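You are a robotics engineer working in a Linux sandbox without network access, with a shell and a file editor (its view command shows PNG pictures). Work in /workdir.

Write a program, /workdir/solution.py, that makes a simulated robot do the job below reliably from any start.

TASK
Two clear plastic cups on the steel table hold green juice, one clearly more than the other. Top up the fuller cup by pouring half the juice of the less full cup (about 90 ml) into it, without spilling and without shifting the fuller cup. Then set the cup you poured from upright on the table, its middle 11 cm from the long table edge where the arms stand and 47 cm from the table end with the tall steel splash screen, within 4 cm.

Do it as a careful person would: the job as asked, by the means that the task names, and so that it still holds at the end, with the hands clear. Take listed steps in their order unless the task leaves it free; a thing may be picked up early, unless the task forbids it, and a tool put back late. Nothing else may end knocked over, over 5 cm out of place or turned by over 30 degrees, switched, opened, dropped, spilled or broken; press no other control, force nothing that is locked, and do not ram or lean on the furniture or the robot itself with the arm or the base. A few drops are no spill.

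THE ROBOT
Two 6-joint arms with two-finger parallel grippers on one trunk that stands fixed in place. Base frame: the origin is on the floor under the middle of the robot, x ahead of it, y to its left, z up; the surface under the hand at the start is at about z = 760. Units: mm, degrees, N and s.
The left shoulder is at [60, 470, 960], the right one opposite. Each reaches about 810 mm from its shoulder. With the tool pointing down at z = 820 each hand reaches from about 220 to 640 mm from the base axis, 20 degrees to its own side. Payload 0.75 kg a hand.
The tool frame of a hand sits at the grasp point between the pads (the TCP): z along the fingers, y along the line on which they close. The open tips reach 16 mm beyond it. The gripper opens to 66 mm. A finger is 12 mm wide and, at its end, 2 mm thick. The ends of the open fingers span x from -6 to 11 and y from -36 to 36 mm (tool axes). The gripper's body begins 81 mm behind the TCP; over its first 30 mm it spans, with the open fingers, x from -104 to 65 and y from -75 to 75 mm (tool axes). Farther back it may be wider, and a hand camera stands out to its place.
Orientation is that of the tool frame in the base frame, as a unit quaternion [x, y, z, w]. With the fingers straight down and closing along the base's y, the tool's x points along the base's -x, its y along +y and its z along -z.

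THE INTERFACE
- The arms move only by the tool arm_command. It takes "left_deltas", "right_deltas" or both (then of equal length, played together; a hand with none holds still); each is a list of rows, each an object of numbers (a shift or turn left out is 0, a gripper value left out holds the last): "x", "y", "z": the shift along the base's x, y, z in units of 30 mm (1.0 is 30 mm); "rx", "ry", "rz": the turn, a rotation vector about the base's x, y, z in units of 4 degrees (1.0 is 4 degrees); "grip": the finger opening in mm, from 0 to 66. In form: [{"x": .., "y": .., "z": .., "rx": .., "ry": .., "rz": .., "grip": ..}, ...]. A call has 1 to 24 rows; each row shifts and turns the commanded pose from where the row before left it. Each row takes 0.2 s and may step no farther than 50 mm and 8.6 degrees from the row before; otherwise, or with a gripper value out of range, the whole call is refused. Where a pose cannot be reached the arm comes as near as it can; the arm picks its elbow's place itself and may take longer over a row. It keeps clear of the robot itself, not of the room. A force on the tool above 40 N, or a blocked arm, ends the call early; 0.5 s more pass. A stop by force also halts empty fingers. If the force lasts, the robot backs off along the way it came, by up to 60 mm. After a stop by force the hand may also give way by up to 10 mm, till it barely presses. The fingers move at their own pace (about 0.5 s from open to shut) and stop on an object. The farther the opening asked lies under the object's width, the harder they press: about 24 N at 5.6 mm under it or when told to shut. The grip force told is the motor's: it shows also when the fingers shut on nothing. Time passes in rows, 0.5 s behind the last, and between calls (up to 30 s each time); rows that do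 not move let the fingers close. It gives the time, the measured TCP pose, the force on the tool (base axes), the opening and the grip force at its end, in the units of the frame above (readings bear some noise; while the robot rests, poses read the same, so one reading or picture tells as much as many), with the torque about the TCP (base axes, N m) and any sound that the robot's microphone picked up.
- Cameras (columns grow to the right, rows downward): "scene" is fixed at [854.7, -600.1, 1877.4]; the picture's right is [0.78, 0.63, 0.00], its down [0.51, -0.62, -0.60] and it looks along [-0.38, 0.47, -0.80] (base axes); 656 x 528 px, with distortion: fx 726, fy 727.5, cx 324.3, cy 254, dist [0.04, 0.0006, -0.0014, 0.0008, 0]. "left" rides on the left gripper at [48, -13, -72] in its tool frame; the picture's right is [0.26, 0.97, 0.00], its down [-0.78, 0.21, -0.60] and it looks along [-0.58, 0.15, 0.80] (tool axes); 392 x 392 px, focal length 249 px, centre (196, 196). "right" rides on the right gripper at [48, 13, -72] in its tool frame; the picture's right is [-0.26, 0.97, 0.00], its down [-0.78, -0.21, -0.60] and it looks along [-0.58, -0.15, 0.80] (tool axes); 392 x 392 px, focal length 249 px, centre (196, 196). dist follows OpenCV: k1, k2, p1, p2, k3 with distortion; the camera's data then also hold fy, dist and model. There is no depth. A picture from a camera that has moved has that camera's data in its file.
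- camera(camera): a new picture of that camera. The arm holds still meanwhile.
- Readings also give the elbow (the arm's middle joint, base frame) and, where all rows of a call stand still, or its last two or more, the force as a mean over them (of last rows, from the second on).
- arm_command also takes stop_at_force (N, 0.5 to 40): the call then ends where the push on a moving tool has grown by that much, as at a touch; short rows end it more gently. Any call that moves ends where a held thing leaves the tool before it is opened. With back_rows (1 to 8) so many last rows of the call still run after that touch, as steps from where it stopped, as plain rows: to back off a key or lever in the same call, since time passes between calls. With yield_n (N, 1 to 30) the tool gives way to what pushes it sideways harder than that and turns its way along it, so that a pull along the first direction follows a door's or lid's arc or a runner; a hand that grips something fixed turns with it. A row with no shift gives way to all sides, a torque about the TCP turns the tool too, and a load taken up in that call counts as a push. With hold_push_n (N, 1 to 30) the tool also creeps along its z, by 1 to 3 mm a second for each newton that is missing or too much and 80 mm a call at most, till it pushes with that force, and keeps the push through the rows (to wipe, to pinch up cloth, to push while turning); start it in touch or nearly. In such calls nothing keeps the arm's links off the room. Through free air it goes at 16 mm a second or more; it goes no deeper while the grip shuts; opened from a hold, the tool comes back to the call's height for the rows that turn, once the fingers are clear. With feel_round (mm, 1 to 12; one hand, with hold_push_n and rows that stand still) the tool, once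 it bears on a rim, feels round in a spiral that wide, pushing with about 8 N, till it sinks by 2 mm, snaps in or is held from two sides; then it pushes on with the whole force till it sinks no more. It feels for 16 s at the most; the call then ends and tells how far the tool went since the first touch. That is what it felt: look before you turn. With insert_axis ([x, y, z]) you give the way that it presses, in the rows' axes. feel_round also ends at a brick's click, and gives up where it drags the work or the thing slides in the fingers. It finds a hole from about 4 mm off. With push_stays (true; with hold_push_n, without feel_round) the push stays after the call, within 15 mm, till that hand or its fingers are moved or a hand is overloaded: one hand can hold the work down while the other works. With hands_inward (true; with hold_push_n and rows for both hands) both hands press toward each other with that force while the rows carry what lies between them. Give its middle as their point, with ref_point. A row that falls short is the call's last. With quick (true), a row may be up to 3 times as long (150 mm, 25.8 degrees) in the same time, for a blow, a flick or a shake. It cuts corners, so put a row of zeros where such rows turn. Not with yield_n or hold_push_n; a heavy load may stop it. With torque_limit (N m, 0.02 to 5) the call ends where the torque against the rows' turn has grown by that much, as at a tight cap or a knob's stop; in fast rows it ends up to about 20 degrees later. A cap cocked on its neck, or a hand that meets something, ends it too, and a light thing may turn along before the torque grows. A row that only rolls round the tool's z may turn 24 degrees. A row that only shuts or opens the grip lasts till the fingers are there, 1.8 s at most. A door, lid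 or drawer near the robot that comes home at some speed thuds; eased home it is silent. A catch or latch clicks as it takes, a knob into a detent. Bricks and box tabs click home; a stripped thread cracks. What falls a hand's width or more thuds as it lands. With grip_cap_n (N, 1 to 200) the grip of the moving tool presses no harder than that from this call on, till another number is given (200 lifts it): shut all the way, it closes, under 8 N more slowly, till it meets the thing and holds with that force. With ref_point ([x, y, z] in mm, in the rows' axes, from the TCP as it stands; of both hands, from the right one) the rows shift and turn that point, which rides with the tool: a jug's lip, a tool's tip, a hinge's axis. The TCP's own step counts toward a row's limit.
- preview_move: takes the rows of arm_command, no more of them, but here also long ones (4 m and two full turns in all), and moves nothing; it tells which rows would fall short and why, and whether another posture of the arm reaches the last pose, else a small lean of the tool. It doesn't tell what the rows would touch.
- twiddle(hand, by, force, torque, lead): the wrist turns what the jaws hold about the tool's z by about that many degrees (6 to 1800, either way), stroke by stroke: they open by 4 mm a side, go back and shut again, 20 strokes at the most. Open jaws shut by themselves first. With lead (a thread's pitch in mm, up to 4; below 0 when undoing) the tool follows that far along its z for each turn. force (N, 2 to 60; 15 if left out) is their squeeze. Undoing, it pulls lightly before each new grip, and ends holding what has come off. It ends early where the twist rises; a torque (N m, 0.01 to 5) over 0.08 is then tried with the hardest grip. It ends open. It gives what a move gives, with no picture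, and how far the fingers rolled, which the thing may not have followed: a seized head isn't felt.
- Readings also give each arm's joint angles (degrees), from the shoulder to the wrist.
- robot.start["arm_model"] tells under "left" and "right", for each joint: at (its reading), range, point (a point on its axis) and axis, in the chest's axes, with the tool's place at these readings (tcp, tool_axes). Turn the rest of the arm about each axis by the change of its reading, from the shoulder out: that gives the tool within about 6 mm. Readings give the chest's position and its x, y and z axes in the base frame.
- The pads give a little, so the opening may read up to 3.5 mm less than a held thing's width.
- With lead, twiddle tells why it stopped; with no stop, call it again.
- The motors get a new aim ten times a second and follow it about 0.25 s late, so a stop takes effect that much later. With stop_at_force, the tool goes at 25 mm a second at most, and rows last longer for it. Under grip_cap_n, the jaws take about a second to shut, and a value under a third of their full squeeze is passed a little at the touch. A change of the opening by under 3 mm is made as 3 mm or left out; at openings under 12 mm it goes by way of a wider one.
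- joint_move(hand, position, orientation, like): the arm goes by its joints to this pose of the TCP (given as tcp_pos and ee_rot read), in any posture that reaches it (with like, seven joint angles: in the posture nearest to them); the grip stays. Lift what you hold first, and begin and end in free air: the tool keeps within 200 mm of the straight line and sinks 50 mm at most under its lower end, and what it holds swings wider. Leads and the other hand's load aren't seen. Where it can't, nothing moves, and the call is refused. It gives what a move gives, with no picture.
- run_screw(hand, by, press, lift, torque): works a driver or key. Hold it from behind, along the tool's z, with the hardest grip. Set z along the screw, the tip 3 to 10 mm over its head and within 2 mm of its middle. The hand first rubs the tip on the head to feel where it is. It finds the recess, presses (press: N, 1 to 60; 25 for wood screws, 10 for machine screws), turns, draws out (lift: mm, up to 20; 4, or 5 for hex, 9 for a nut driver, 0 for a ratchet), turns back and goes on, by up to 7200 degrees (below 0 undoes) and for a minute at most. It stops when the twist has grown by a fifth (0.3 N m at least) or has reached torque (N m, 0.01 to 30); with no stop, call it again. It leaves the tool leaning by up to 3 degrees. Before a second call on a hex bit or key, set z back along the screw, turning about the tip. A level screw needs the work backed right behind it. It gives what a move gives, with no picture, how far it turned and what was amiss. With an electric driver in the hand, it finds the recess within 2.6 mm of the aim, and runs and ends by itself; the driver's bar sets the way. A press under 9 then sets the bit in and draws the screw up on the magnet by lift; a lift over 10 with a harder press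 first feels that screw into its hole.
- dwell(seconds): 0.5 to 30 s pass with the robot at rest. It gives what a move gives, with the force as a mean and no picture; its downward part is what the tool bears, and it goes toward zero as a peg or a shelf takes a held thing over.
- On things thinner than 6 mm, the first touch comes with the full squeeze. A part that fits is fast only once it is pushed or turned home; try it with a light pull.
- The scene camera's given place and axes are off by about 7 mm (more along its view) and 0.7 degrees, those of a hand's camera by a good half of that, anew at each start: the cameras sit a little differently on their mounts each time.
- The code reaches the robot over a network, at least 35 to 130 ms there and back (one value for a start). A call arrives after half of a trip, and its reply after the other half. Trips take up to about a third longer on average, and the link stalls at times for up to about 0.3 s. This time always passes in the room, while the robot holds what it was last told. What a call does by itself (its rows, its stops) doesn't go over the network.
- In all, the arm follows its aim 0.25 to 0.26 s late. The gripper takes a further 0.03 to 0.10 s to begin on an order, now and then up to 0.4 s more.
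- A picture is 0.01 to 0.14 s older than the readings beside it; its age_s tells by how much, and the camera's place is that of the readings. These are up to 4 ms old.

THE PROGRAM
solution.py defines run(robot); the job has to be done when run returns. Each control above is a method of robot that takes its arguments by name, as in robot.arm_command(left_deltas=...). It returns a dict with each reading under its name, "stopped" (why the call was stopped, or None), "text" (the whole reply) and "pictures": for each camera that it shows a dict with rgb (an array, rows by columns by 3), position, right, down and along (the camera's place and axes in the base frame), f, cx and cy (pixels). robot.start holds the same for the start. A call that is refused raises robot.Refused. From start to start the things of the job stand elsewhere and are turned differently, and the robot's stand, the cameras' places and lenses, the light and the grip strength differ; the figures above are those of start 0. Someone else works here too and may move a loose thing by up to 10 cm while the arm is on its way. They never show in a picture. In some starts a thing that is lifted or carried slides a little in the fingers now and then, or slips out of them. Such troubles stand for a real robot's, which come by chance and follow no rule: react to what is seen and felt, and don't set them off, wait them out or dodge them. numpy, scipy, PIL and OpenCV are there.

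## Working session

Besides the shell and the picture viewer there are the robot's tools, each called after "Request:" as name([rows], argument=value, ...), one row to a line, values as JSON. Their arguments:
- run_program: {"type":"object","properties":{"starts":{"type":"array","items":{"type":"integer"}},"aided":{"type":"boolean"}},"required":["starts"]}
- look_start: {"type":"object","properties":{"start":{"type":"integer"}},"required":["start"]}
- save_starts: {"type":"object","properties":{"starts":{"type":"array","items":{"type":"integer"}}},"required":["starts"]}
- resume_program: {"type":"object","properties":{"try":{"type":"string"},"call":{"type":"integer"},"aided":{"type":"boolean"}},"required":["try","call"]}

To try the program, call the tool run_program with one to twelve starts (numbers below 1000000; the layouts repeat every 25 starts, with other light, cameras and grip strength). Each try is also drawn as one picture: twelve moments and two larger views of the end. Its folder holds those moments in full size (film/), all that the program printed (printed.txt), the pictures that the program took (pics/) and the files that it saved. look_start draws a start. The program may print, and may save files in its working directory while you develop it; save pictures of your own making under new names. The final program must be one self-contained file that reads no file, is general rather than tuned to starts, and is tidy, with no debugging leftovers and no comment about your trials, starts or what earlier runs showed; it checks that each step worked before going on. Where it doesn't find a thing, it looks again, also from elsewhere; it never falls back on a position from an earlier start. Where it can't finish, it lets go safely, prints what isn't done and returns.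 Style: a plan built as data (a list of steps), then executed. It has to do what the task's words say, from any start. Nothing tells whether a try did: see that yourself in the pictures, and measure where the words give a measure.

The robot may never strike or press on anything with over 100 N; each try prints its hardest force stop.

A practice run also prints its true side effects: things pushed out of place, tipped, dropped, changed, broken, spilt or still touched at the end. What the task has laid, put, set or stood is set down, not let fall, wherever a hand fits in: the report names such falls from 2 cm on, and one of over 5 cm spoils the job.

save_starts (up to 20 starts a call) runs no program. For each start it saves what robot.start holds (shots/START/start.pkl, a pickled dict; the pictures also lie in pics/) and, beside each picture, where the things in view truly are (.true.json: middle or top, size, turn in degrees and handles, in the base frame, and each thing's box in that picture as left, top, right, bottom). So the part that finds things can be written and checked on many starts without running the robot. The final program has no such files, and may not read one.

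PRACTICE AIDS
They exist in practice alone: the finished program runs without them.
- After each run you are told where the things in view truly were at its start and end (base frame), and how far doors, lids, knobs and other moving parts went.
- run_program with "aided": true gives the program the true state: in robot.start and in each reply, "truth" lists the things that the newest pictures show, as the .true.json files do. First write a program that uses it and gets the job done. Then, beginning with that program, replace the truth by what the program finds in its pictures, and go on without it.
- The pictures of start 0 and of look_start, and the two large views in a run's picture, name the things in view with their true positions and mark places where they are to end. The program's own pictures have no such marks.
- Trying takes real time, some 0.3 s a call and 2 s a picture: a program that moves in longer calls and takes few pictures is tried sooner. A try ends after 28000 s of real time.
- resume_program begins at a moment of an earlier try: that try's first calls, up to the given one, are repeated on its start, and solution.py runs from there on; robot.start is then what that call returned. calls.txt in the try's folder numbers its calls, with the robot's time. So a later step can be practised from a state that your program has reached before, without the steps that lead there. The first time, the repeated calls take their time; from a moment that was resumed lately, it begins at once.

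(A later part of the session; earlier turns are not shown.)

Request:
run_program(starts=[1003,1005,1010,1012,1013,1015,1016,1018,1019,1020,1024,1006])

```text
start 1003: the program ran to its end; ended at 174 s after 78 calls; force stops 0; side effects: none; picture: runs/017_start1003/film.png
truly, at the start (base frame, mm): plastic cup middle [405.0, -38.0, 823.0], turned 54.0 degrees; plastic cup middle [503.0, -187.0, 823.0], turned -6.0 degrees; steel table top [610.0, -50.0, 760.0], turned -90.0 degrees; right juicer latch middle [539.0, 133.0, 890.0], turned to 0.0 degrees (shut 0.0, open 28.0); juicer lid middle [562.0, 217.0, 947.0], turned -90.0 degrees; pulp lump middle [458.0, 201.0, 795.0], turned 160.0 degrees; pulp lump middle [455.0, 221.0, 792.0], turned 99.0 degrees; pulp box middle [456.0, 217.0, 805.0], turned -90.0 degrees; pulp lump middle [459.0, 200.0, 779.0], turned -39.0 degrees; juicer strainer middle [590.0, 211.0, 889.0], turned -90.0 degrees; left juicer latch middle [539.0, 301.0, 890.0], turned to 0.0 degrees (shut 0.0, open 28.0); juicer middle [584.0, 217.0, 835.0], turned -90.0 degrees
truly, at the end (base frame, mm): plastic cup middle [408.0, 19.0, 823.0], turned 106.0 degrees; plastic cup middle [503.0, -187.0, 823.0], turned -6.0 degrees; steel table top [610.0, -50.0, 760.0], turned -90.0 degrees; juicer lid middle [562.0, 217.0, 947.0], turned -90.0 degrees; yellow power lead middle [495.0, 480.0, 1003.0]; pulp lump middle [455.0, 221.0, 792.0], turned 99.0 degrees; left juicer latch middle [539.0, 301.0, 890.0], turned to 0.0 degrees (shut 0.0, open 28.0); pulp lump middle [458.0, 201.0, 795.0], turned 160.0 degrees; pulp box middle [456.0, 217.0, 805.0], turned -90.0 degrees; right juicer latch middle [539.0, 133.0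, 890.0], turned to 0.0 degrees (shut 0.0, open 28.0); pulp lump middle [458.0, 229.0, 780.0], turned -89.0 degrees; pulp lump middle [459.0, 200.0, 779.0], turned -39.0 degrees; wiping cloth middle [432.0, -348.0, 777.0], its own corners [[451.0, -413.0, 761.0], [510.0, -340.0, 763.0], [424.0, -252.0, 761.0], [384.0, -370.0, 761.0]], 23% lying open; pulp lump middle [487.0, 229.0, 797.0], turned -149.0 degrees; pulp lump middle [488.0, 199.0, 789.0], turned -108.0 degrees; pulp lump middle [487.0, 233.0, 782.0], turned 10.0 degrees
truly, parts that move: right juicer latch turns from 0 (shut) to 28 (open) degrees: 0 at the start, 0 to 0 on the way, 0 at the end; left juicer latch turns from 0 (shut) to 28 (open) degrees: 0 at the start, 0 to 0 on the way, 0 at the end; juicer speed dial turns from 0 (shut) to 90 (open) degrees: 0 at the start, 0 to 0 on the way, 0 at the end; tool drawer slides from 0 (shut) to 340 (open) mm: 0 at the start, 0 to 0 on the way, 0 at the end
poured 86 ml of 172 ml
the cup stands 4 mm from its place

start 1005: the program ran to its end; ended at 179 s after 83 calls; force stops 0; side effects: none; picture: runs/017_start1005/film.png
truly, at the start (base frame, mm): plastic cup middle [300.0, 32.0, 823.0], turned -154.0 degrees; plastic cup middle [416.0, -127.0, 823.0], turned 138.0 degrees; steel table top [560.0, 0.0, 760.0], turned -90.0 degrees; right juicer latch middle [489.0, 183.0, 890.0], turned to 0.0 degrees (shut 0.0, open 28.0); juicer lid middle [512.0, 267.0, 947.0], turned -90.0 degrees; pulp lump middle [408.0, 250.0, 795.0], turned 160.0 degrees; pulp box middle [407.0, 267.0, 805.0], turned -90.0 degrees; pulp lump middle [405.0, 271.0, 792.0], turned 99.0 degrees; pulp lump middle [409.0, 250.0, 779.0], turned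 -39.0 degrees; juicer strainer middle [540.0, 261.0, 889.0], turned -90.0 degrees; left juicer latch middle [489.0, 351.0, 890.0], turned to 0.0 degrees (shut 0.0, open 28.0); wiping cloth middle [382.0, -298.0, 777.0], its own corners [[401.0, -363.0, 761.0], [460.0, -290.0, 763.0], [374.0, -202.0, 761.0], [334.0, -320.0, 761.0]], 23% lying open; juicer middle [534.0, 267.0, 835.0], turned -90.0 degrees
truly, at the end (base frame, mm): plastic cup middle [365.0, 71.0, 823.0], turned 141.0 degrees; plastic cup middle [416.0, -127.0, 823.0], turned 138.0 degrees; steel table top [560.0, 0.0, 760.0], turned -90.0 degrees; juicer lid middle [512.0, 267.0, 947.0], turned -90.0 degrees; right juicer latch middle [489.0, 183.0, 890.0], turned to 0.0 degrees (shut 0.0, open 28.0); pulp lump middle [408.0, 250.0, 795.0], turned 160.0 degrees; left juicer latch middle [489.0, 351.0, 890.0], turned to 0.0 degrees (shut 0.0, open 28.0); pulp lump middle [405.0, 271.0, 792.0], turned 99.0 degrees; wiping cloth middle [382.0, -298.0, 777.0], its own corners [[401.0, -363.0, 761.0], [460.0, -290.0, 763.0], [374.0, -202.0, 761.0], [334.0, -320.0, 761.0]], 23% lying open; pulp box middle [407.0, 267.0, 805.0], turned -90.0 degrees; pulp lump middle [409.0, 250.0, 779.0], turned -39.0 degrees; pulp lump middle [408.0, 279.0, 780.0], turned -89.0 degrees; pulp lump middle [437.0, 279.0, 797.0], turned -149.0 degrees; pulp lump middle [438.0, 249.0, 789.0], turned -108.0 degrees; juicer strainer middle [540.0, 261.0, 889.0], turned -90.0 degrees; pulp lump middle [437.0, 282.0, 782.0], turned 10.0 degrees
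truly, parts that move: right juicer latch turns from 0 (shut) to 28 (open) degrees: 0 at the start, 0 to 0 on the way, 0 at the end; left juicer latch turns from 0 (shut) to 28 (open) degrees: 0 at the start, 0 to 0 on the way, 0 at the end; film roll turns from 0 (shut) to 360 (open) degrees: -0 at the start, -0 to -0 on the way, -0 at the end; tool drawer slides from 0 (shut) to 340 (open) mm: 0 at the start, 0 to 0 on the way, 0 at the end
poured 86 ml of 173 ml
the cup stands 4 mm from its place

start 1010: the program ran to its end; ended at 182 s after 86 calls; force stops 0; side effects: none; picture: runs/017_start1010/film.png
truly, at the start (base frame, mm): plastic cup middle [408.0, 51.0, 823.0], turned -139.0 degrees; plastic cup middle [477.0, -117.0, 823.0], turned -107.0 degrees; steel table top [560.0, 0.0, 760.0], turned -90.0 degrees; juicer lid middle [512.0, 267.0, 947.0], turned -90.0 degrees; right juicer latch middle [489.0, 183.0, 890.0], turned to 0.0 degrees (shut 0.0, open 28.0); juicer strainer middle [540.0, 261.0, 889.0], turned -90.0 degrees; left juicer latch middle [489.0, 351.0, 890.0], turned to 0.0 degrees (shut 0.0, open 28.0); pulp box middle [407.0, 267.0, 805.0], turned -90.0 degrees; juicer middle [534.0, 267.0, 835.0], turned -90.0 degrees; wiping cloth middle [382.0, -298.0, 777.0], its own corners [[401.0, -363.0, 761.0], [460.0, -290.0, 763.0], [374.0, -202.0, 761.0], [334.0, -320.0, 761.0]], 23% lying open; yellow power lead middle [445.0, 530.0, 1003.0]; plastic cup middle [541.0, 404.0, 823.0], turned 110.0 degrees; plastic cup middle [685.0, -86.0, 914.0], turned 75.0 degrees
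truly, at the end (base frame, mm): plastic cup middle [366.0, 71.0, 823.0], turned -134.0 degrees; plastic cup middle [477.0, -117.0, 823.0], turned -107.0 degrees; steel table top [560.0, 0.0, 760.0], turned -90.0 degrees; juicer lid middle [512.0, 267.0, 947.0], turned -90.0 degrees; right juicer latch middle [489.0, 183.0, 890.0], turned to 0.0 degrees (shut 0.0, open 28.0); left juicer latch middle [489.0, 351.0, 890.0], turned to 0.0 degrees (shut 0.0, open 28.0); pulp lump middle [408.0, 250.0, 795.0], turned 160.0 degrees; pulp lump middle [405.0, 271.0, 792.0], turned 99.0 degrees; pulp box middle [407.0, 267.0, 805.0], turned -90.0 degrees; pulp lump middle [409.0, 250.0, 779.0], turned -39.0 degrees; wiping cloth middle [382.0, -298.0, 777.0], its own corners [[401.0, -363.0, 761.0], [460.0, -290.0, 763.0], [374.0, -202.0, 761.0], [334.0, -320.0, 761.0]], 23% lying open; pulp lump middle [408.0, 279.0, 780.0], turned -89.0 degrees; pulp lump middle [437.0, 279.0, 797.0], turned -149.0 degrees; pulp lump middle [438.0, 249.0, 789.0], turned -108.0 degrees; juicer strainer middle [540.0, 261.0, 889.0], turned -90.0 degrees; yellow power lead middle [445.0, 530.0, 1003.0]
truly, parts that move: right juicer latch turns from 0 (shut) to 28 (open) degrees: 0 at the start, 0 to 0 on the way, 0 at the end; left juicer latch turns from 0 (shut) to 28 (open) degrees: 0 at the start, 0 to 0 on the way, 0 at the end; juicer speed dial turns from 0 (shut) to 90 (open) degrees: 0 at the start, 0 to 0 on the way, 0 at the end; film roll turns from 0 (shut) to 360 (open) degrees: -0 at the start, -0 to -0 on the way, -0 at the end; tool drawer slides from 0 (shut) to 340 (open) mm: 0 at the start, 0 to 0 on the way, 0 at the end
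poured 86 ml of 174 ml
the cup stands 1 mm from its place

start 1012: the program ran to its end; ended at 170 s after 79 calls; force stops 0; side effects: none; picture: runs/017_start1012/film.png
truly, at the start (base frame, mm): plastic cup middle [310.0, 79.0, 823.0], turned 55.0 degrees; plastic cup middle [467.0, -124.0, 823.0], turned -169.0 degrees; steel table top [560.0, 0.0, 760.0], turned -90.0 degrees; right juicer latch middle [489.0, 183.0, 890.0], turned to 0.0 degrees (shut 0.0, open 28.0); juicer lid middle [512.0, 267.0, 947.0], turned -90.0 degrees; pulp lump middle [408.0, 250.0, 795.0], turned 160.0 degrees; pulp box middle [407.0, 267.0, 805.0], turned -90.0 degrees; pulp lump middle [405.0, 271.0, 792.0], turned 99.0 degrees; juicer strainer middle [540.0, 261.0, 889.0], turned -90.0 degrees; pulp lump middle [408.0, 279.0, 780.0], turned -89.0 degrees; left juicer latch middle [489.0, 351.0, 890.0], turned to 0.0 degrees (shut 0.0, open 28.0); wiping cloth middle [382.0, -298.0, 777.0], its own corners [[401.0, -363.0, 761.0], [460.0, -290.0, 763.0], [374.0, -202.0, 761.0], [334.0, -320.0, 761.0]], 23% lying open; juicer middle [534.0, 267.0, 835.0], turned -90.0 degrees; plastic cup middle [685.0, -86.0, 914.0], turned 75.0 degrees
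truly, at the end (base frame, mm): plastic cup middle [371.0, 65.0, 823.0], turned 44.0 degrees; plastic cup middle [467.0, -124.0, 823.0], turned -169.0 degrees; steel table top [560.0, 0.0, 760.0], turned -90.0 degrees; juicer lid middle [512.0, 267.0, 947.0], turned -90.0 degrees; right juicer latch middle [489.0, 183.0, 890.0], turned to 0.0 degrees (shut 0.0, open 28.0); pulp lump middle [408.0, 250.0, 795.0], turned 160.0 degrees; left juicer latch middle [489.0, 351.0, 890.0], turned to 0.0 degrees (shut 0.0, open 28.0); pulp lump middle [405.0, 271.0, 792.0], turned 99.0 degrees; pulp box middle [407.0, 267.0, 805.0], turned -90.0 degrees; wiping cloth middle [382.0, -298.0, 777.0], its own corners [[401.0, -363.0, 761.0], [460.0, -290.0, 763.0], [374.0, -202.0, 761.0], [334.0, -320.0, 761.0]], 23% lying open; pulp lump middle [409.0, 250.0, 779.0], turned -39.0 degrees; pulp lump middle [408.0, 279.0, 780.0], turned -89.0 degrees; pulp lump middle [437.0, 279.0, 797.0], turned -149.0 degrees; pulp lump middle [438.0, 249.0, 789.0], turned -108.0 degrees; yellow power lead middle [445.0, 530.0, 1003.0]; juicer strainer middle [540.0, 261.0, 889.0], turned -90.0 degrees
truly, parts that move: right juicer latch turns from 0 (shut) to 28 (open) degrees: 0 at the start, 0 to 0 on the way, 0 at the end; left juicer latch turns from 0 (shut) to 28 (open) degrees: 0 at the start, 0 to 0 on the way, 0 at the end; juicer speed dial turns from 0 (shut) to 90 (open) degrees: 0 at the start, 0 to 0 on the way, 0 at the end; film roll turns from 0 (shut) to 360 (open) degrees: -0 at the start, -0 to -0 on the way, -0 at the end; tool drawer slides from 0 (shut) to 340 (open) mm: 0 at the start, 0 to 0 on the way, 0 at the end
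poured 82 ml of 168 ml
the cup stands 4 mm from its place

start 1013: the program ran to its end; ended at 170 s after 75 calls; force stops 0; side effects: none; picture: runs/017_start1013/film.png
truly, at the start (base frame, mm): plastic cup middle [310.0, 74.0, 823.0], turned 10.0 degrees; plastic cup middle [393.0, -92.0, 823.0], turned 83.0 degrees; steel table top [560.0, 0.0, 760.0], turned -90.0 degrees; right juicer latch middle [489.0, 183.0, 890.0], turned to 0.0 degrees (shut 0.0, open 28.0); juicer lid middle [512.0, 267.0, 947.0], turned -90.0 degrees; pulp lump middle [408.0, 250.0, 795.0], turned 160.0 degrees; pulp box middle [407.0, 267.0, 805.0], turned -90.0 degrees; pulp lump middle [405.0, 271.0, 792.0], turned 99.0 degrees; juicer strainer middle [540.0, 261.0, 889.0], turned -90.0 degrees; left juicer latch middle [489.0, 351.0, 890.0], turned to 0.0 degrees (shut 0.0, open 28.0); wiping cloth middle [382.0, -298.0, 777.0], its own corners [[401.0, -363.0, 761.0], [460.0, -290.0, 763.0], [374.0, -202.0, 761.0], [334.0, -320.0, 761.0]], 23% lying open; juicer middle [534.0, 267.0, 835.0], turned -90.0 degrees; plastic cup middle [685.0, -86.0, 914.0], turned 75.0 degrees
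truly, at the end (base frame, mm): plastic cup middle [364.0, 70.0, 823.0], turned -6.0 degrees; plastic cup middle [393.0, -92.0, 823.0], turned 83.0 degrees; steel table top [560.0, 0.0, 760.0], turned -90.0 degrees; juicer lid middle [512.0, 267.0, 947.0], turned -90.0 degrees; right juicer latch middle [489.0, 183.0, 890.0], turned to 0.0 degrees (shut 0.0, open 28.0); pulp lump middle [408.0, 250.0, 795.0], turned 160.0 degrees; left juicer latch middle [489.0, 351.0, 890.0], turned to 0.0 degrees (shut 0.0, open 28.0); pulp lump middle [405.0, 271.0, 792.0], turned 99.0 degrees; pulp box middle [407.0, 267.0, 805.0], turned -90.0 degrees; wiping cloth middle [382.0, -298.0, 777.0], its own corners [[401.0, -363.0, 761.0], [460.0, -290.0, 763.0], [374.0, -202.0, 761.0], [334.0, -320.0, 761.0]], 23% lying open; pulp lump middle [409.0, 250.0, 779.0], turned -39.0 degrees; pulp lump middle [408.0, 279.0, 780.0], turned -89.0 degrees; pulp lump middle [437.0, 279.0, 797.0], turned -149.0 degrees; pulp lump middle [438.0, 249.0, 789.0], turned -108.0 degrees; juicer strainer middle [540.0, 261.0, 889.0], turned -90.0 degrees; pulp lump middle [437.0, 282.0, 782.0], turned 10.0 degrees
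truly, parts that move: right juicer latch turns from 0 (shut) to 28 (open) degrees: 0 at the start, 0 to 0 on the way, 0 at the end; left juicer latch turns from 0 (shut) to 28 (open) degrees: 0 at the start, 0 to 0 on the way, 0 at the end; film roll turns from 0 (shut) to 360 (open) degrees: -0 at the start, -0 to -0 on the way, -0 at the end
poured 88 ml of 171 ml
the cup stands 2 mm from its place

start 1015: the program ran to its end; ended at 168 s after 79 calls; force stops 0; side effects: none; picture: runs/017_start1015/film.png
truly, at the start (base frame, mm): plastic cup middle [407.0, 100.0, 823.0], turned -45.0 degrees; plastic cup middle [471.0, -108.0, 823.0], turned 163.0 degrees; steel table top [560.0, 0.0, 760.0], turned -90.0 degrees; right juicer latch middle [489.0, 183.0, 890.0], turned to 0.0 degrees (shut 0.0, open 28.0); juicer lid middle [512.0, 267.0, 947.0], turned -90.0 degrees; pulp lump middle [408.0, 251.0, 795.0], turned 160.0 degrees; wiping cloth middle [382.0, -298.0, 777.0], its own corners [[401.0, -363.0, 761.0], [460.0, -290.0, 763.0], [374.0, -202.0, 761.0], [334.0, -320.0, 761.0]], 23% lying open; juicer strainer middle [540.0, 261.0, 889.0], turned -90.0 degrees; pulp box middle [406.0, 267.0, 805.0], turned -90.0 degrees; pulp lump middle [405.0, 271.0, 792.0], turned 99.0 degrees; left juicer latch middle [489.0, 351.0, 890.0], turned to 0.0 degrees (shut 0.0, open 28.0); juicer middle [534.0, 267.0, 835.0], turned -90.0 degrees; plastic cup middle [685.0, -86.0, 914.0], turned 75.0 degrees
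truly, at the end (base frame, mm): plastic cup middle [369.0, 76.0, 823.0], turned -62.0 degrees; plastic cup middle [471.0, -108.0, 823.0], turned 162.0 degrees; steel table top [560.0, 0.0, 760.0], turned -90.0 degrees; juicer lid middle [512.0, 267.0, 947.0], turned -90.0 degrees; right juicer latch middle [489.0, 183.0, 890.0], turned to 0.0 degrees (shut 0.0, open 28.0); pulp lump middle [408.0, 251.0, 795.0], turned 160.0 degrees; pulp lump middle [405.0, 271.0, 792.0], turned 99.0 degrees; left juicer latch middle [489.0, 351.0, 890.0], turned to 0.0 degrees (shut 0.0, open 28.0); pulp box middle [406.0, 267.0, 805.0], turned -90.0 degrees; wiping cloth middle [382.0, -298.0, 777.0], its own corners [[401.0, -363.0, 761.0], [460.0, -290.0, 763.0], [374.0, -202.0, 761.0], [334.0, -320.0, 761.0]], 23% lying open; pulp lump middle [409.0, 250.0, 779.0], turned -39.0 degrees; pulp lump middle [408.0, 279.0, 780.0], turned -89.0 degrees; pulp lump middle [437.0, 279.0, 797.0], turned -149.0 degrees; pulp lump middle [438.0, 249.0, 789.0], turned -108.0 degrees; yellow power lead middle [445.0, 530.0, 1003.0]; juicer strainer middle [540.0, 261.0, 889.0], turned -90.0 degrees
truly, parts that move: right juicer latch turns from 0 (shut) to 28 (open) degrees: 0 at the start, 0 to 0 on the way, 0 at the end; left juicer latch turns from 0 (shut) to 28 (open) degrees: 0 at the start, 0 to 0 on the way, 0 at the end; juicer speed dial turns from 0 (shut) to 90 (open) degrees: 0 at the start, 0 to 0 on the way, 0 at the end; film roll turns from 0 (shut) to 360 (open) degrees: -0 at the start, -0 to -0 on the way, -0 at the end
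poured 83 ml of 168 ml
the cup stands 4 mm from its place

start 1016: the program ran to its end; ended at 177 s after 82 calls; force stops 0; side effects: none; picture: runs/017_start1016/film.png
truly, at the start (base frame, mm): plastic cup middle [354.0, 42.0, 823.0], turned -123.0 degrees; plastic cup middle [494.0, -130.0, 823.0], turned 159.0 degrees; steel table top [560.0, 0.0, 760.0], turned -90.0 degrees; right juicer latch middle [489.0, 183.0, 890.0], turned to 0.0 degrees (shut 0.0, open 28.0); juicer lid middle [512.0, 267.0, 947.0], turned -90.0 degrees; pulp lump middle [408.0, 250.0, 795.0], turned 160.0 degrees; pulp box middle [407.0, 267.0, 805.0], turned -90.0 degrees; pulp lump middle [405.0, 271.0, 792.0], turned 99.0 degrees; juicer strainer middle [540.0, 261.0, 889.0], turned -90.0 degrees; wiping cloth middle [382.0, -298.0, 777.0], its own corners [[401.0, -363.0, 761.0], [460.0, -290.0, 763.0], [374.0, -202.0, 761.0], [334.0, -320.0, 761.0]], 23% lying open; left juicer latch middle [489.0, 351.0, 890.0], turned to 0.0 degrees (shut 0.0, open 28.0); juicer middle [534.0, 267.0, 835.0], turned -90.0 degrees; plastic cup middle [685.0, -86.0, 914.0], turned 75.0 degrees
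truly, at the end (base frame, mm): plastic cup middle [367.0, 71.0, 823.0], turned -97.0 degrees; plastic cup middle [494.0, -130.0, 823.0], turned 159.0 degrees; steel table top [560.0, 0.0, 760.0], turned -90.0 degrees; juicer lid middle [512.0, 267.0, 947.0], turned -90.0 degrees; right juicer latch middle [489.0, 183.0, 890.0], turned to 0.0 degrees (shut 0.0, open 28.0); pulp lump middle [408.0, 250.0, 795.0], turned 160.0 degrees; left juicer latch middle [489.0, 351.0, 890.0], turned to 0.0 degrees (shut 0.0, open 28.0); pulp lump middle [405.0, 271.0, 792.0], turned 99.0 degrees; pulp box middle [407.0, 267.0, 805.0], turned -90.0 degrees; wiping cloth middle [382.0, -298.0, 777.0], its own corners [[401.0, -363.0, 761.0], [460.0, -290.0, 763.0], [374.0, -202.0, 761.0], [334.0, -320.0, 761.0]], 23% lying open; pulp lump middle [409.0, 250.0, 779.0], turned -39.0 degrees; pulp lump middle [438.0, 249.0, 789.0], turned -108.0 degrees; yellow power lead middle [445.0, 530.0, 1003.0]; juicer strainer middle [540.0, 261.0, 889.0], turned -90.0 degrees; pulp lump middle [436.0, 251.0, 778.0], turned 62.0 degrees; juicer middle [534.0, 267.0, 835.0], turned -90.0 degrees
truly, parts that move: right juicer latch turns from 0 (shut) to 28 (open) degrees: 0 at the start, 0 to 0 on the way, 0 at the end; left juicer latch turns from 0 (shut) to 28 (open) degrees: 0 at the start, 0 to 0 on the way, 0 at the end; juicer speed dial turns from 0 (shut) to 90 (open) degrees: 0 at the start, 0 to 0 on the way, 0 at the end; film roll turns from 0 (shut) to 360 (open) degrees: -0 at the start, -0 to -0 on the way, -0 at the end
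poured 87 ml of 170 ml
the cup stands 1 mm from its place

start 1018: the program ran to its end; ended at 155 s after 88 calls; force stops 5, the hardest at 40 N; side effects: none; picture: runs/017_start1018/film.png
truly, at the start (base frame, mm): plastic cup middle [353.0, 48.0, 823.0], turned 113.0 degrees; plastic cup middle [493.0, -133.0, 823.0], turned 68.0 degrees; steel table top [560.0, 0.0, 760.0], turned -90.0 degrees; right juicer latch middle [489.0, 183.0, 890.0], turned to 0.0 degrees (shut 0.0, open 28.0); juicer lid middle [512.0, 267.0, 947.0], turned -90.0 degrees; pulp box middle [406.0, 267.0, 805.0], turned -90.0 degrees; pulp lump middle [405.0, 271.0, 792.0], turned 99.0 degrees; juicer strainer middle [540.0, 261.0, 889.0], turned -90.0 degrees; left juicer latch middle [489.0, 351.0, 890.0], turned to 0.0 degrees (shut 0.0, open 28.0); juicer middle [534.0, 267.0, 835.0], turned -90.0 degrees; wiping cloth middle [382.0, -298.0, 777.0], its own corners [[401.0, -363.0, 761.0], [460.0, -290.0, 763.0], [374.0, -202.0, 761.0], [334.0, -320.0, 761.0]], 23% lying open
truly, at the end (base frame, mm): plastic cup middle [339.0, 20.0, 823.0], turned 120.0 degrees; plastic cup middle [493.0, -133.0, 823.0], turned 68.0 degrees; steel table top [560.0, 0.0, 760.0], turned -90.0 degrees; juicer lid middle [512.0, 267.0, 947.0], turned -90.0 degrees; right juicer latch middle [489.0, 183.0, 890.0], turned to 0.0 degrees (shut 0.0, open 28.0); left juicer latch middle [489.0, 351.0, 890.0], turned to 0.0 degrees (shut 0.0, open 28.0); pulp box middle [406.0, 267.0, 805.0], turned -90.0 degrees; wiping cloth middle [382.0, -298.0, 777.0], its own corners [[401.0, -363.0, 761.0], [460.0, -290.0, 763.0], [374.0, -202.0, 761.0], [334.0, -320.0,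 761.0]], 23% lying open; yellow power lead middle [445.0, 530.0, 1003.0]; juicer strainer middle [540.0, 261.0, 889.0], turned -90.0 degrees; juicer middle [534.0, 267.0, 835.0], turned -90.0 degrees; film roll middle [406.0, -612.0, 1152.0], turned to -0.0 degrees (shut 0.0, open 360.0); sealer plate middle [391.0, -612.0, 944.0], slid to -0.0 (shut 0.0, open 26.0); cup sealer middle [402.0, -607.0, 970.0], turned -90.0 degrees; measuring jug middle [585.0, -363.0, 875.0], turned 69.0 degrees
truly, parts that move: right juicer latch turns from 0 (shut) to 28 (open) degrees: 0 at the start, 0 to 0 on the way, 0 at the end; left juicer latch turns from 0 (shut) to 28 (open) degrees: 0 at the start, 0 to 0 on the way, 0 at the end; juicer speed dial turns from 0 (shut) to 90 (open) degrees: 0 at the start, 0 to 0 on the way, 0 at the end; film roll turns from 0 (shut) to 360 (open) degrees: -0 at the start, -0 to -0 on the way, -0 at the end; sealer plate slides from 0 (shut) to 26 (open) mm: -0 at the start, -0 to -0 on the way, -0 at the end
carry: the right arm was stopped: stopped in row 1 (right hand): the force on the tool passed its limit at 40 N (the readings are from after the stop); the commanded pose is now the measured one
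carry: the right arm was stopped: stopped in row 1 (right hand): the force on the tool passed its limit at 40 N (the readings are from after the stop); the commanded pose is now the measured one
carry: the right arm was stopped: stopped in row 1 (right hand): the force on the tool passed its limit at 40 N (the readings are from after the stop); the commanded pose is now the measured one
carry: the right arm was stopped: stopped in row 1 (right hand): the force on the tool passed its limit at 40 N (the readings are from after the stop); the commanded pose is now the measured one
carry: the right arm was stopped: stopped in row 1 (right hand): the force on the tool passed its limit at 40 N (the readings are from after the stop); the commanded pose is now the measured one
not done: carry, pour, check the pour, bring, set down, check the place, clear the hands

start 1019: the program ran to its end; ended at 167 s after 75 calls; force stops 0; side effects: none; picture: runs/017_start1019/film.png
truly, at the start (base frame, mm): plastic cup middle [480.0, 100.0, 823.0], turned 163.0 degrees; plastic cup middle [469.0, -99.0, 823.0], turned -70.0 degrees; steel table top [560.0, 0.0, 760.0], turned -90.0 degrees; right juicer latch middle [489.0, 183.0, 890.0], turned to 0.0 degrees (shut 0.0, open 28.0); juicer lid middle [512.0, 267.0, 947.0], turned -90.0 degrees; pulp lump middle [408.0, 250.0, 795.0], turned 160.0 degrees; pulp box middle [407.0, 267.0, 805.0], turned -90.0 degrees; pulp lump middle [405.0, 271.0, 792.0], turned 99.0 degrees; juicer strainer middle [540.0, 261.0, 889.0], turned -90.0 degrees; left juicer latch middle [489.0, 351.0, 890.0], turned to 0.0 degrees (shut 0.0, open 28.0); juicer middle [534.0, 267.0, 835.0], turned -90.0 degrees; wiping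 cloth middle [382.0, -298.0, 777.0], its own corners [[401.0, -363.0, 761.0], [460.0, -290.0, 763.0], [374.0, -202.0, 761.0], [334.0, -320.0, 761.0]], 23% lying open
truly, at the end (base frame, mm): plastic cup middle [368.0, 69.0, 823.0], turned 105.0 degrees; plastic cup middle [469.0, -99.0, 823.0], turned -70.0 degrees; steel table top [560.0, 0.0, 760.0], turned -90.0 degrees; juicer lid middle [512.0, 267.0, 947.0], turned -90.0 degrees; right juicer latch middle [489.0, 183.0, 890.0], turned to 0.0 degrees (shut 0.0, open 28.0); pulp lump middle [408.0, 250.0, 795.0], turned 160.0 degrees; pulp lump middle [405.0, 271.0, 792.0], turned 99.0 degrees; left juicer latch middle [489.0, 351.0, 890.0], turned to 0.0 degrees (shut 0.0, open 28.0); pulp box middle [407.0, 267.0, 805.0], turned -90.0 degrees; wiping cloth middle [382.0, -298.0, 777.0], its own corners [[401.0, -363.0, 761.0], [460.0, -290.0, 763.0], [374.0, -202.0, 761.0], [334.0, -320.0, 761.0]], 23% lying open; pulp lump middle [409.0, 250.0, 779.0], turned -39.0 degrees; juicer strainer middle [540.0, 261.0, 889.0], turned -90.0 degrees; juicer middle [534.0, 267.0, 835.0], turned -90.0 degrees; film roll middle [406.0, -612.0, 1152.0], turned to -0.0 degrees (shut 0.0, open 360.0); cup sealer middle [402.0, -608.0, 970.0], turned -90.0 degrees; measuring jug middle [584.0, -363.0, 875.0], turned 69.0 degrees
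truly, parts that move: right juicer latch turns from 0 (shut) to 28 (open) degrees: 0 at the start, 0 to 0 on the way, 0 at the end; left juicer latch turns from 0 (shut) to 28 (open) degrees: 0 at the start, 0 to 0 on the way, 0 at the end; film roll turns from 0 (shut) to 360 (open) degrees: -0 at the start, -0 to -0 on the way, -0 at the end
poured 81 ml of 168 ml
the cup stands 3 mm from its place

start 1020: the program ran to its end; ended at 176 s after 77 calls; force stops 0; side effects: none; picture: runs/017_start1020/film.png
truly, at the start (base frame, mm): plastic cup middle [316.0, 108.0, 823.0], turned 24.0 degrees; plastic cup middle [403.0, -52.0, 823.0], turned 14.0 degrees; steel table top [560.0, 50.0, 760.0], turned -90.0 degrees; right juicer latch middle [489.0, 233.0, 890.0], turned to 0.0 degrees (shut 0.0, open 28.0); juicer lid middle [512.0, 317.0, 947.0], turned -90.0 degrees; pulp lump middle [408.0, 300.0, 795.0], turned 160.0 degrees; juicer strainer middle [540.0, 311.0, 889.0], turned -90.0 degrees; pulp box middle [407.0, 317.0, 805.0], turned -90.0 degrees; pulp lump middle [405.0, 321.0, 792.0], turned 99.0 degrees; left juicer latch middle [489.0, 401.0, 890.0], turned to 0.0 degrees (shut 0.0, open 28.0); juicer middle [534.0, 317.0, 835.0], turned -90.0 degrees; wiping cloth middle [382.0, -248.0, 777.0], its own corners [[401.0, -313.0, 761.0], [460.0, -240.0, 763.0], [374.0, -152.0, 761.0], [334.0, -270.0, 761.0]], 23% lying open; yellow power lead middle [445.0, 580.0, 1003.0]; plastic cup middle [685.0, -36.0, 914.0], turned 75.0 degrees; plastic cup middle [541.0, 454.0, 823.0], turned 110.0 degrees
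truly, at the end (base frame, mm): plastic cup middle [369.0, 119.0, 823.0], turned 17.0 degrees; plastic cup middle [403.0, -52.0, 823.0], turned 14.0 degrees; steel table top [560.0, 50.0, 760.0], turned -90.0 degrees; juicer lid middle [512.0, 317.0, 947.0], turned -90.0 degrees; right juicer latch middle [489.0, 233.0, 890.0], turned to 0.0 degrees (shut 0.0, open 28.0); pulp lump middle [408.0, 300.0, 795.0], turned 160.0 degrees; wiping cloth middle [382.0, -248.0, 777.0], its own corners [[401.0, -313.0, 761.0], [460.0, -240.0, 763.0], [374.0, -152.0, 761.0], [334.0, -270.0, 761.0]], 23% lying open; pulp lump middle [405.0, 321.0, 792.0], turned 99.0 degrees; pulp box middle [407.0, 317.0, 805.0], turned -90.0 degrees; pulp lump middle [409.0, 300.0, 779.0], turned -39.0 degrees; film roll middle [406.0, -562.0, 1152.0], turned to -0.0 degrees (shut 0.0, open 360.0); left juicer latch middle [489.0, 401.0, 890.0], turned to 0.0 degrees (shut 0.0, open 28.0); pulp lump middle [408.0, 329.0, 780.0], turned -89.0 degrees; pulp lump middle [437.0, 329.0, 797.0], turned -149.0 degrees; pulp lump middle [438.0, 299.0, 789.0], turned -108.0 degrees; juicer strainer middle [540.0, 311.0, 889.0], turned -90.0 degrees
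truly, parts that move: right juicer latch turns from 0 (shut) to 28 (open) degrees: 0 at the start, 0 to 0 on the way, 0 at the end; left juicer latch turns from 0 (shut) to 28 (open) degrees: 0 at the start, 0 to 0 on the way, 0 at the end; juicer speed dial turns from 0 (shut) to 90 (open) degrees: 0 at the start, 0 to 0 on the way, 0 at the end; film roll turns from 0 (shut) to 360 (open) degrees: -0 at the start, -0 to -0 on the way, -0 at the end
poured 81 ml of 171 ml
the cup stands 3 mm from its place

start 1024: the program ran to its end; ended at 182 s after 81 calls; force stops 0; side effects: none; picture: runs/017_start1024/film.png
truly, at the start (base frame, mm): plastic cup middle [507.0, 127.0, 823.0], turned 10.0 degrees; plastic cup middle [417.0, -93.0, 823.0], turned 176.0 degrees; steel table top [560.0, 50.0, 760.0], turned -90.0 degrees; right juicer latch middle [489.0, 233.0, 890.0], turned to 0.0 degrees (shut 0.0, open 28.0); juicer lid middle [512.0, 317.0, 947.0], turned -90.0 degrees; wiping cloth middle [382.0, -248.0, 777.0], its own corners [[401.0, -313.0, 761.0], [460.0, -240.0, 763.0], [374.0, -152.0, 761.0], [334.0, -270.0, 761.0]], 23% lying open; pulp lump middle [408.0, 300.0, 795.0], turned 160.0 degrees; pulp box middle [407.0, 317.0, 805.0], turned -90.0 degrees; juicer strainer middle [540.0, 311.0, 889.0], turned -90.0 degrees; pulp lump middle [405.0, 321.0, 792.0], turned 99.0 degrees; left juicer latch middle [489.0, 401.0, 890.0], turned to 0.0 degrees (shut 0.0, open 28.0); plastic cup middle [685.0, -36.0, 914.0], turned 75.0 degrees; juicer middle [534.0, 317.0, 835.0], turned -90.0 degrees; measuring jug middle [585.0, -313.0, 875.0], turned 69.0 degrees; plastic cup middle [685.0, -36.0, 884.0], turned 75.0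 degrees
truly, at the end (base frame, mm): plastic cup middle [362.0, 116.0, 823.0], turned 21.0 degrees; plastic cup middle [417.0, -93.0, 823.0], turned 176.0 degrees; steel table top [560.0, 50.0, 760.0], turned -90.0 degrees; juicer lid middle [512.0, 317.0, 947.0], turned -90.0 degrees; right juicer latch middle [489.0, 233.0, 890.0], turned to 0.0 degrees (shut 0.0, open 28.0); wiping cloth middle [382.0, -248.0, 777.0], its own corners [[401.0, -313.0, 761.0], [460.0, -240.0, 763.0], [374.0, -152.0, 761.0], [334.0, -270.0, 761.0]], 23% lying open; pulp box middle [407.0, 317.0, 805.0], turned -90.0 degrees; left juicer latch middle [489.0, 401.0, 890.0], turned to 0.0 degrees (shut 0.0, open 28.0); film roll middle [406.0, -562.0, 1152.0], turned to -0.0 degrees (shut 0.0, open 360.0); juicer strainer middle [540.0, 311.0, 889.0], turned -90.0 degrees; cup sealer middle [402.0, -558.0, 970.0], turned -90.0 degrees; juicer middle [534.0, 317.0, 835.0], turned -90.0 degrees; yellow power lead middle [445.0, 580.0, 1003.0]; measuring jug middle [585.0, -313.0, 875.0], turned 69.0 degrees; sealer drawer middle [366.0, -562.0, 822.0], slid to 0.0 (shut 0.0, open 125.0)
truly, parts that move: right juicer latch turns from 0 (shut) to 28 (open) degrees: 0 at the start, 0 to 0 on the way, 0 at the end; left juicer latch turns from 0 (shut) to 28 (open) degrees: 0 at the start, 0 to 0 on the way, 0 at the end; juicer speed dial turns from 0 (shut) to 90 (open) degrees: 0 at the start, 0 to 0 on the way, 0 at the end; film roll turns from 0 (shut) to 360 (open) degrees: -0 at the start, -0 to -0 on the way, -0 at the end; sealer drawer slides from 0 (shut) to 125 (open) mm: 0 at the start, 0 to 0 on the way, 0 at the end
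poured 87 ml of 173 ml
the cup stands 3 mm from its place

start 1006: the program ran to its end; ended at 179 s after 83 calls; force stops 0; side effects: none; picture: runs/017_start1006/film.png
truly, at the start (base frame, mm): plastic cup middle [391.0, 170.0, 823.0], turned 173.0 degrees; plastic cup middle [440.0, -40.0, 823.0], turned 122.0 degrees; steel table top [560.0, 50.0, 760.0], turned -90.0 degrees; juicer lid middle [512.0, 317.0, 947.0], turned -90.0 degrees; right juicer latch middle [489.0, 233.0, 890.0], turned to 0.0 degrees (shut 0.0, open 28.0); juicer strainer middle [540.0, 311.0, 889.0], turned -90.0 degrees; left juicer latch middle [489.0, 401.0, 890.0], turned to 0.0 degrees (shut 0.0, open 28.0); wiping cloth middle [382.0, -248.0, 777.0], its own corners [[401.0, -313.0, 761.0], [460.0, -240.0, 763.0], [374.0, -152.0, 761.0], [334.0, -270.0, 761.0]], 23% lying open; pulp box middle [407.0, 317.0, 805.0], turned -90.0 degrees; juicer middle [534.0, 317.0, 835.0], turned -90.0 degrees; yellow power lead middle [445.0, 580.0, 1003.0]; measuring jug middle [585.0, -313.0, 875.0], turned 69.0 degrees; plastic cup middle [685.0, -36.0, 914.0], turned 75.0 degrees
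truly, at the end (base frame, mm): plastic cup middle [372.0, 117.0, 823.0], turned 150.0 degrees; plastic cup middle [440.0, -40.0, 823.0], turned 122.0 degrees; steel table top [560.0, 50.0, 760.0], turned -90.0 degrees; juicer lid middle [512.0, 317.0, 947.0], turned -90.0 degrees; right juicer latch middle [489.0, 233.0, 890.0], turned to 0.0 degrees (shut 0.0, open 28.0); wiping cloth middle [382.0, -248.0, 777.0], its own corners [[401.0, -313.0, 761.0], [460.0, -240.0, 763.0], [374.0, -152.0, 761.0], [334.0, -270.0, 761.0]], 23% lying open; pulp box middle [407.0, 317.0, 805.0], turned -90.0 degrees; left juicer latch middle [489.0, 401.0, 890.0], turned to 0.0 degrees (shut 0.0, open 28.0); film roll middle [406.0, -562.0, 1152.0], turned to -0.0 degrees (shut 0.0, open 360.0); juicer strainer middle [540.0, 311.0, 889.0], turned -90.0 degrees; cup sealer middle [402.0, -558.0, 970.0], turned -90.0 degrees; juicer middle [534.0, 317.0, 835.0], turned -90.0 degrees; yellow power lead middle [445.0, 580.0, 1003.0]; measuring jug middle [585.0, -313.0, 875.0], turned 69.0 degrees; sealer drawer middle [366.0, -562.0, 822.0], slid to 0.0 (shut 0.0, open 125.0)
truly, parts that move: right juicer latch turns from 0 (shut) to 28 (open) degrees: 0 at the start, 0 to 0 on the way, 0 at the end; left juicer latch turns from 0 (shut) to 28 (open) degrees: 0 at the start, 0 to 0 on the way, 0 at the end; juicer speed dial turns from 0 (shut) to 90 (open) degrees: 0 at the start, 0 to 0 on the way, 0 at the end; film roll turns from 0 (shut) to 360 (open) degrees: -0 at the start, -0 to -0 on the way, -0 at the end; sealer power switch turns from -10 (shut) to 10 (open) degrees: -10 at the start, -10 to -10 on the way, -10 at the end; sealer drawer slides from 0 (shut) to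 125 (open) mm: 0 at the start, 0 to 0 on the way, 0 at the end
poured 80 ml of 169 ml
the cup stands 4 mm from its place
```

```bash
cd /workdir; md5sum solution.py; ls runs | tail -20; cat runs/017_start1018/printed.txt; cat runs/017_start1018/calls.txt | cut -c1-260 | tail -60
```

```text
3416f6e1fce5910e7e66df60b76a0901  solution.py
016_start700
016_start701
016_start702
016_start704
016_start708
016_start709
016_start711
016_start722
017_start1003
017_start1005
017_start1006
017_start1010
017_start1012
017_start1013
017_start1015
017_start1016
017_start1018
017_start1019
017_start1020
017_start1024
carry: the right arm was stopped: stopped in row 1 (right hand): the force on the tool passed its limit at 40 N (the readings are from after the stop); the commanded pose is now the measured one
carry: the right arm was stopped: stopped in row 1 (right hand): the force on the tool passed its limit at 40 N (the readings are from after the stop); the commanded pose is now the measured one
carry: the right arm was stopped: stopped in row 1 (right hand): the force on the tool passed its limit at 40 N (the readings are from after the stop); the commanded pose is now the measured one
carry: the right arm was stopped: stopped in row 1 (right hand): the force on the tool passed its limit at 40 N (the readings are from after the stop); the commanded pose is now the measured one
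carry: the right arm was stopped: stopped in row 1 (right hand): the force on the tool passed its limit at 40 N (the readings are from after the stop); the commanded pose is now the measured one
not done: carry, pour, check the pour, bring, set down, check the place, clear the hands
29 80.7 s camera
30 84.8 s arm_command
31 85.6 s arm_command
32 86.4 s arm_command
33 87.4 s arm_command
34 88.0 s camera
35 90.5 s arm_command
36 91.3 s arm_command
37 92.1 s arm_command
38 92.9 s arm_command
39 93.7 s arm_command
40 94.7 s arm_command
41 95.3 s camera
42 97.9 s arm_command
43 98.7 s arm_command
44 99.5 s arm_command
45 100.7 s arm_command
46 101.3 s camera
47 103.9 s arm_command
48 104.7 s arm_command
49 105.5 s arm_command
50 106.3 s arm_command
51 107.1 s arm_command
52 108.1 s arm_command
53 108.6 s camera
54 111.0 s arm_command
55 111.8 s arm_command
56 112.6 s arm_command
57 113.4 s arm_command
58 114.2 s arm_command
59 115.4 s arm_command
60 116.7 s arm_command
61 117.5 s arm_command
62 118.3 s arm_command
63 119.1 s arm_command
64 119.9 s arm_command
65 120.7 s arm_command
66 123.3 s arm_command
67 124.1 s arm_command
68 125.0 s arm_command
69 125.8 s arm_command
70 126.6 s arm_command
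71 127.3 s arm_command
72 129.6 s arm_command
73 129.7 s camera
74 131.8 s arm_command
75 131.9 s camera
76 133.3 s arm_command
77 134.3 s arm_command
78 135.3 s arm_command
79 136.1 s arm_command
80 136.9 s arm_command
81 137.7 s arm_command
82 138.7 s arm_command
83 140.0 s arm_command
84 142.0 s arm_command
85 144.4 s arm_command
86 146.4 s arm_command
87 151.2 s arm_command
88 154.8 s arm_command
```

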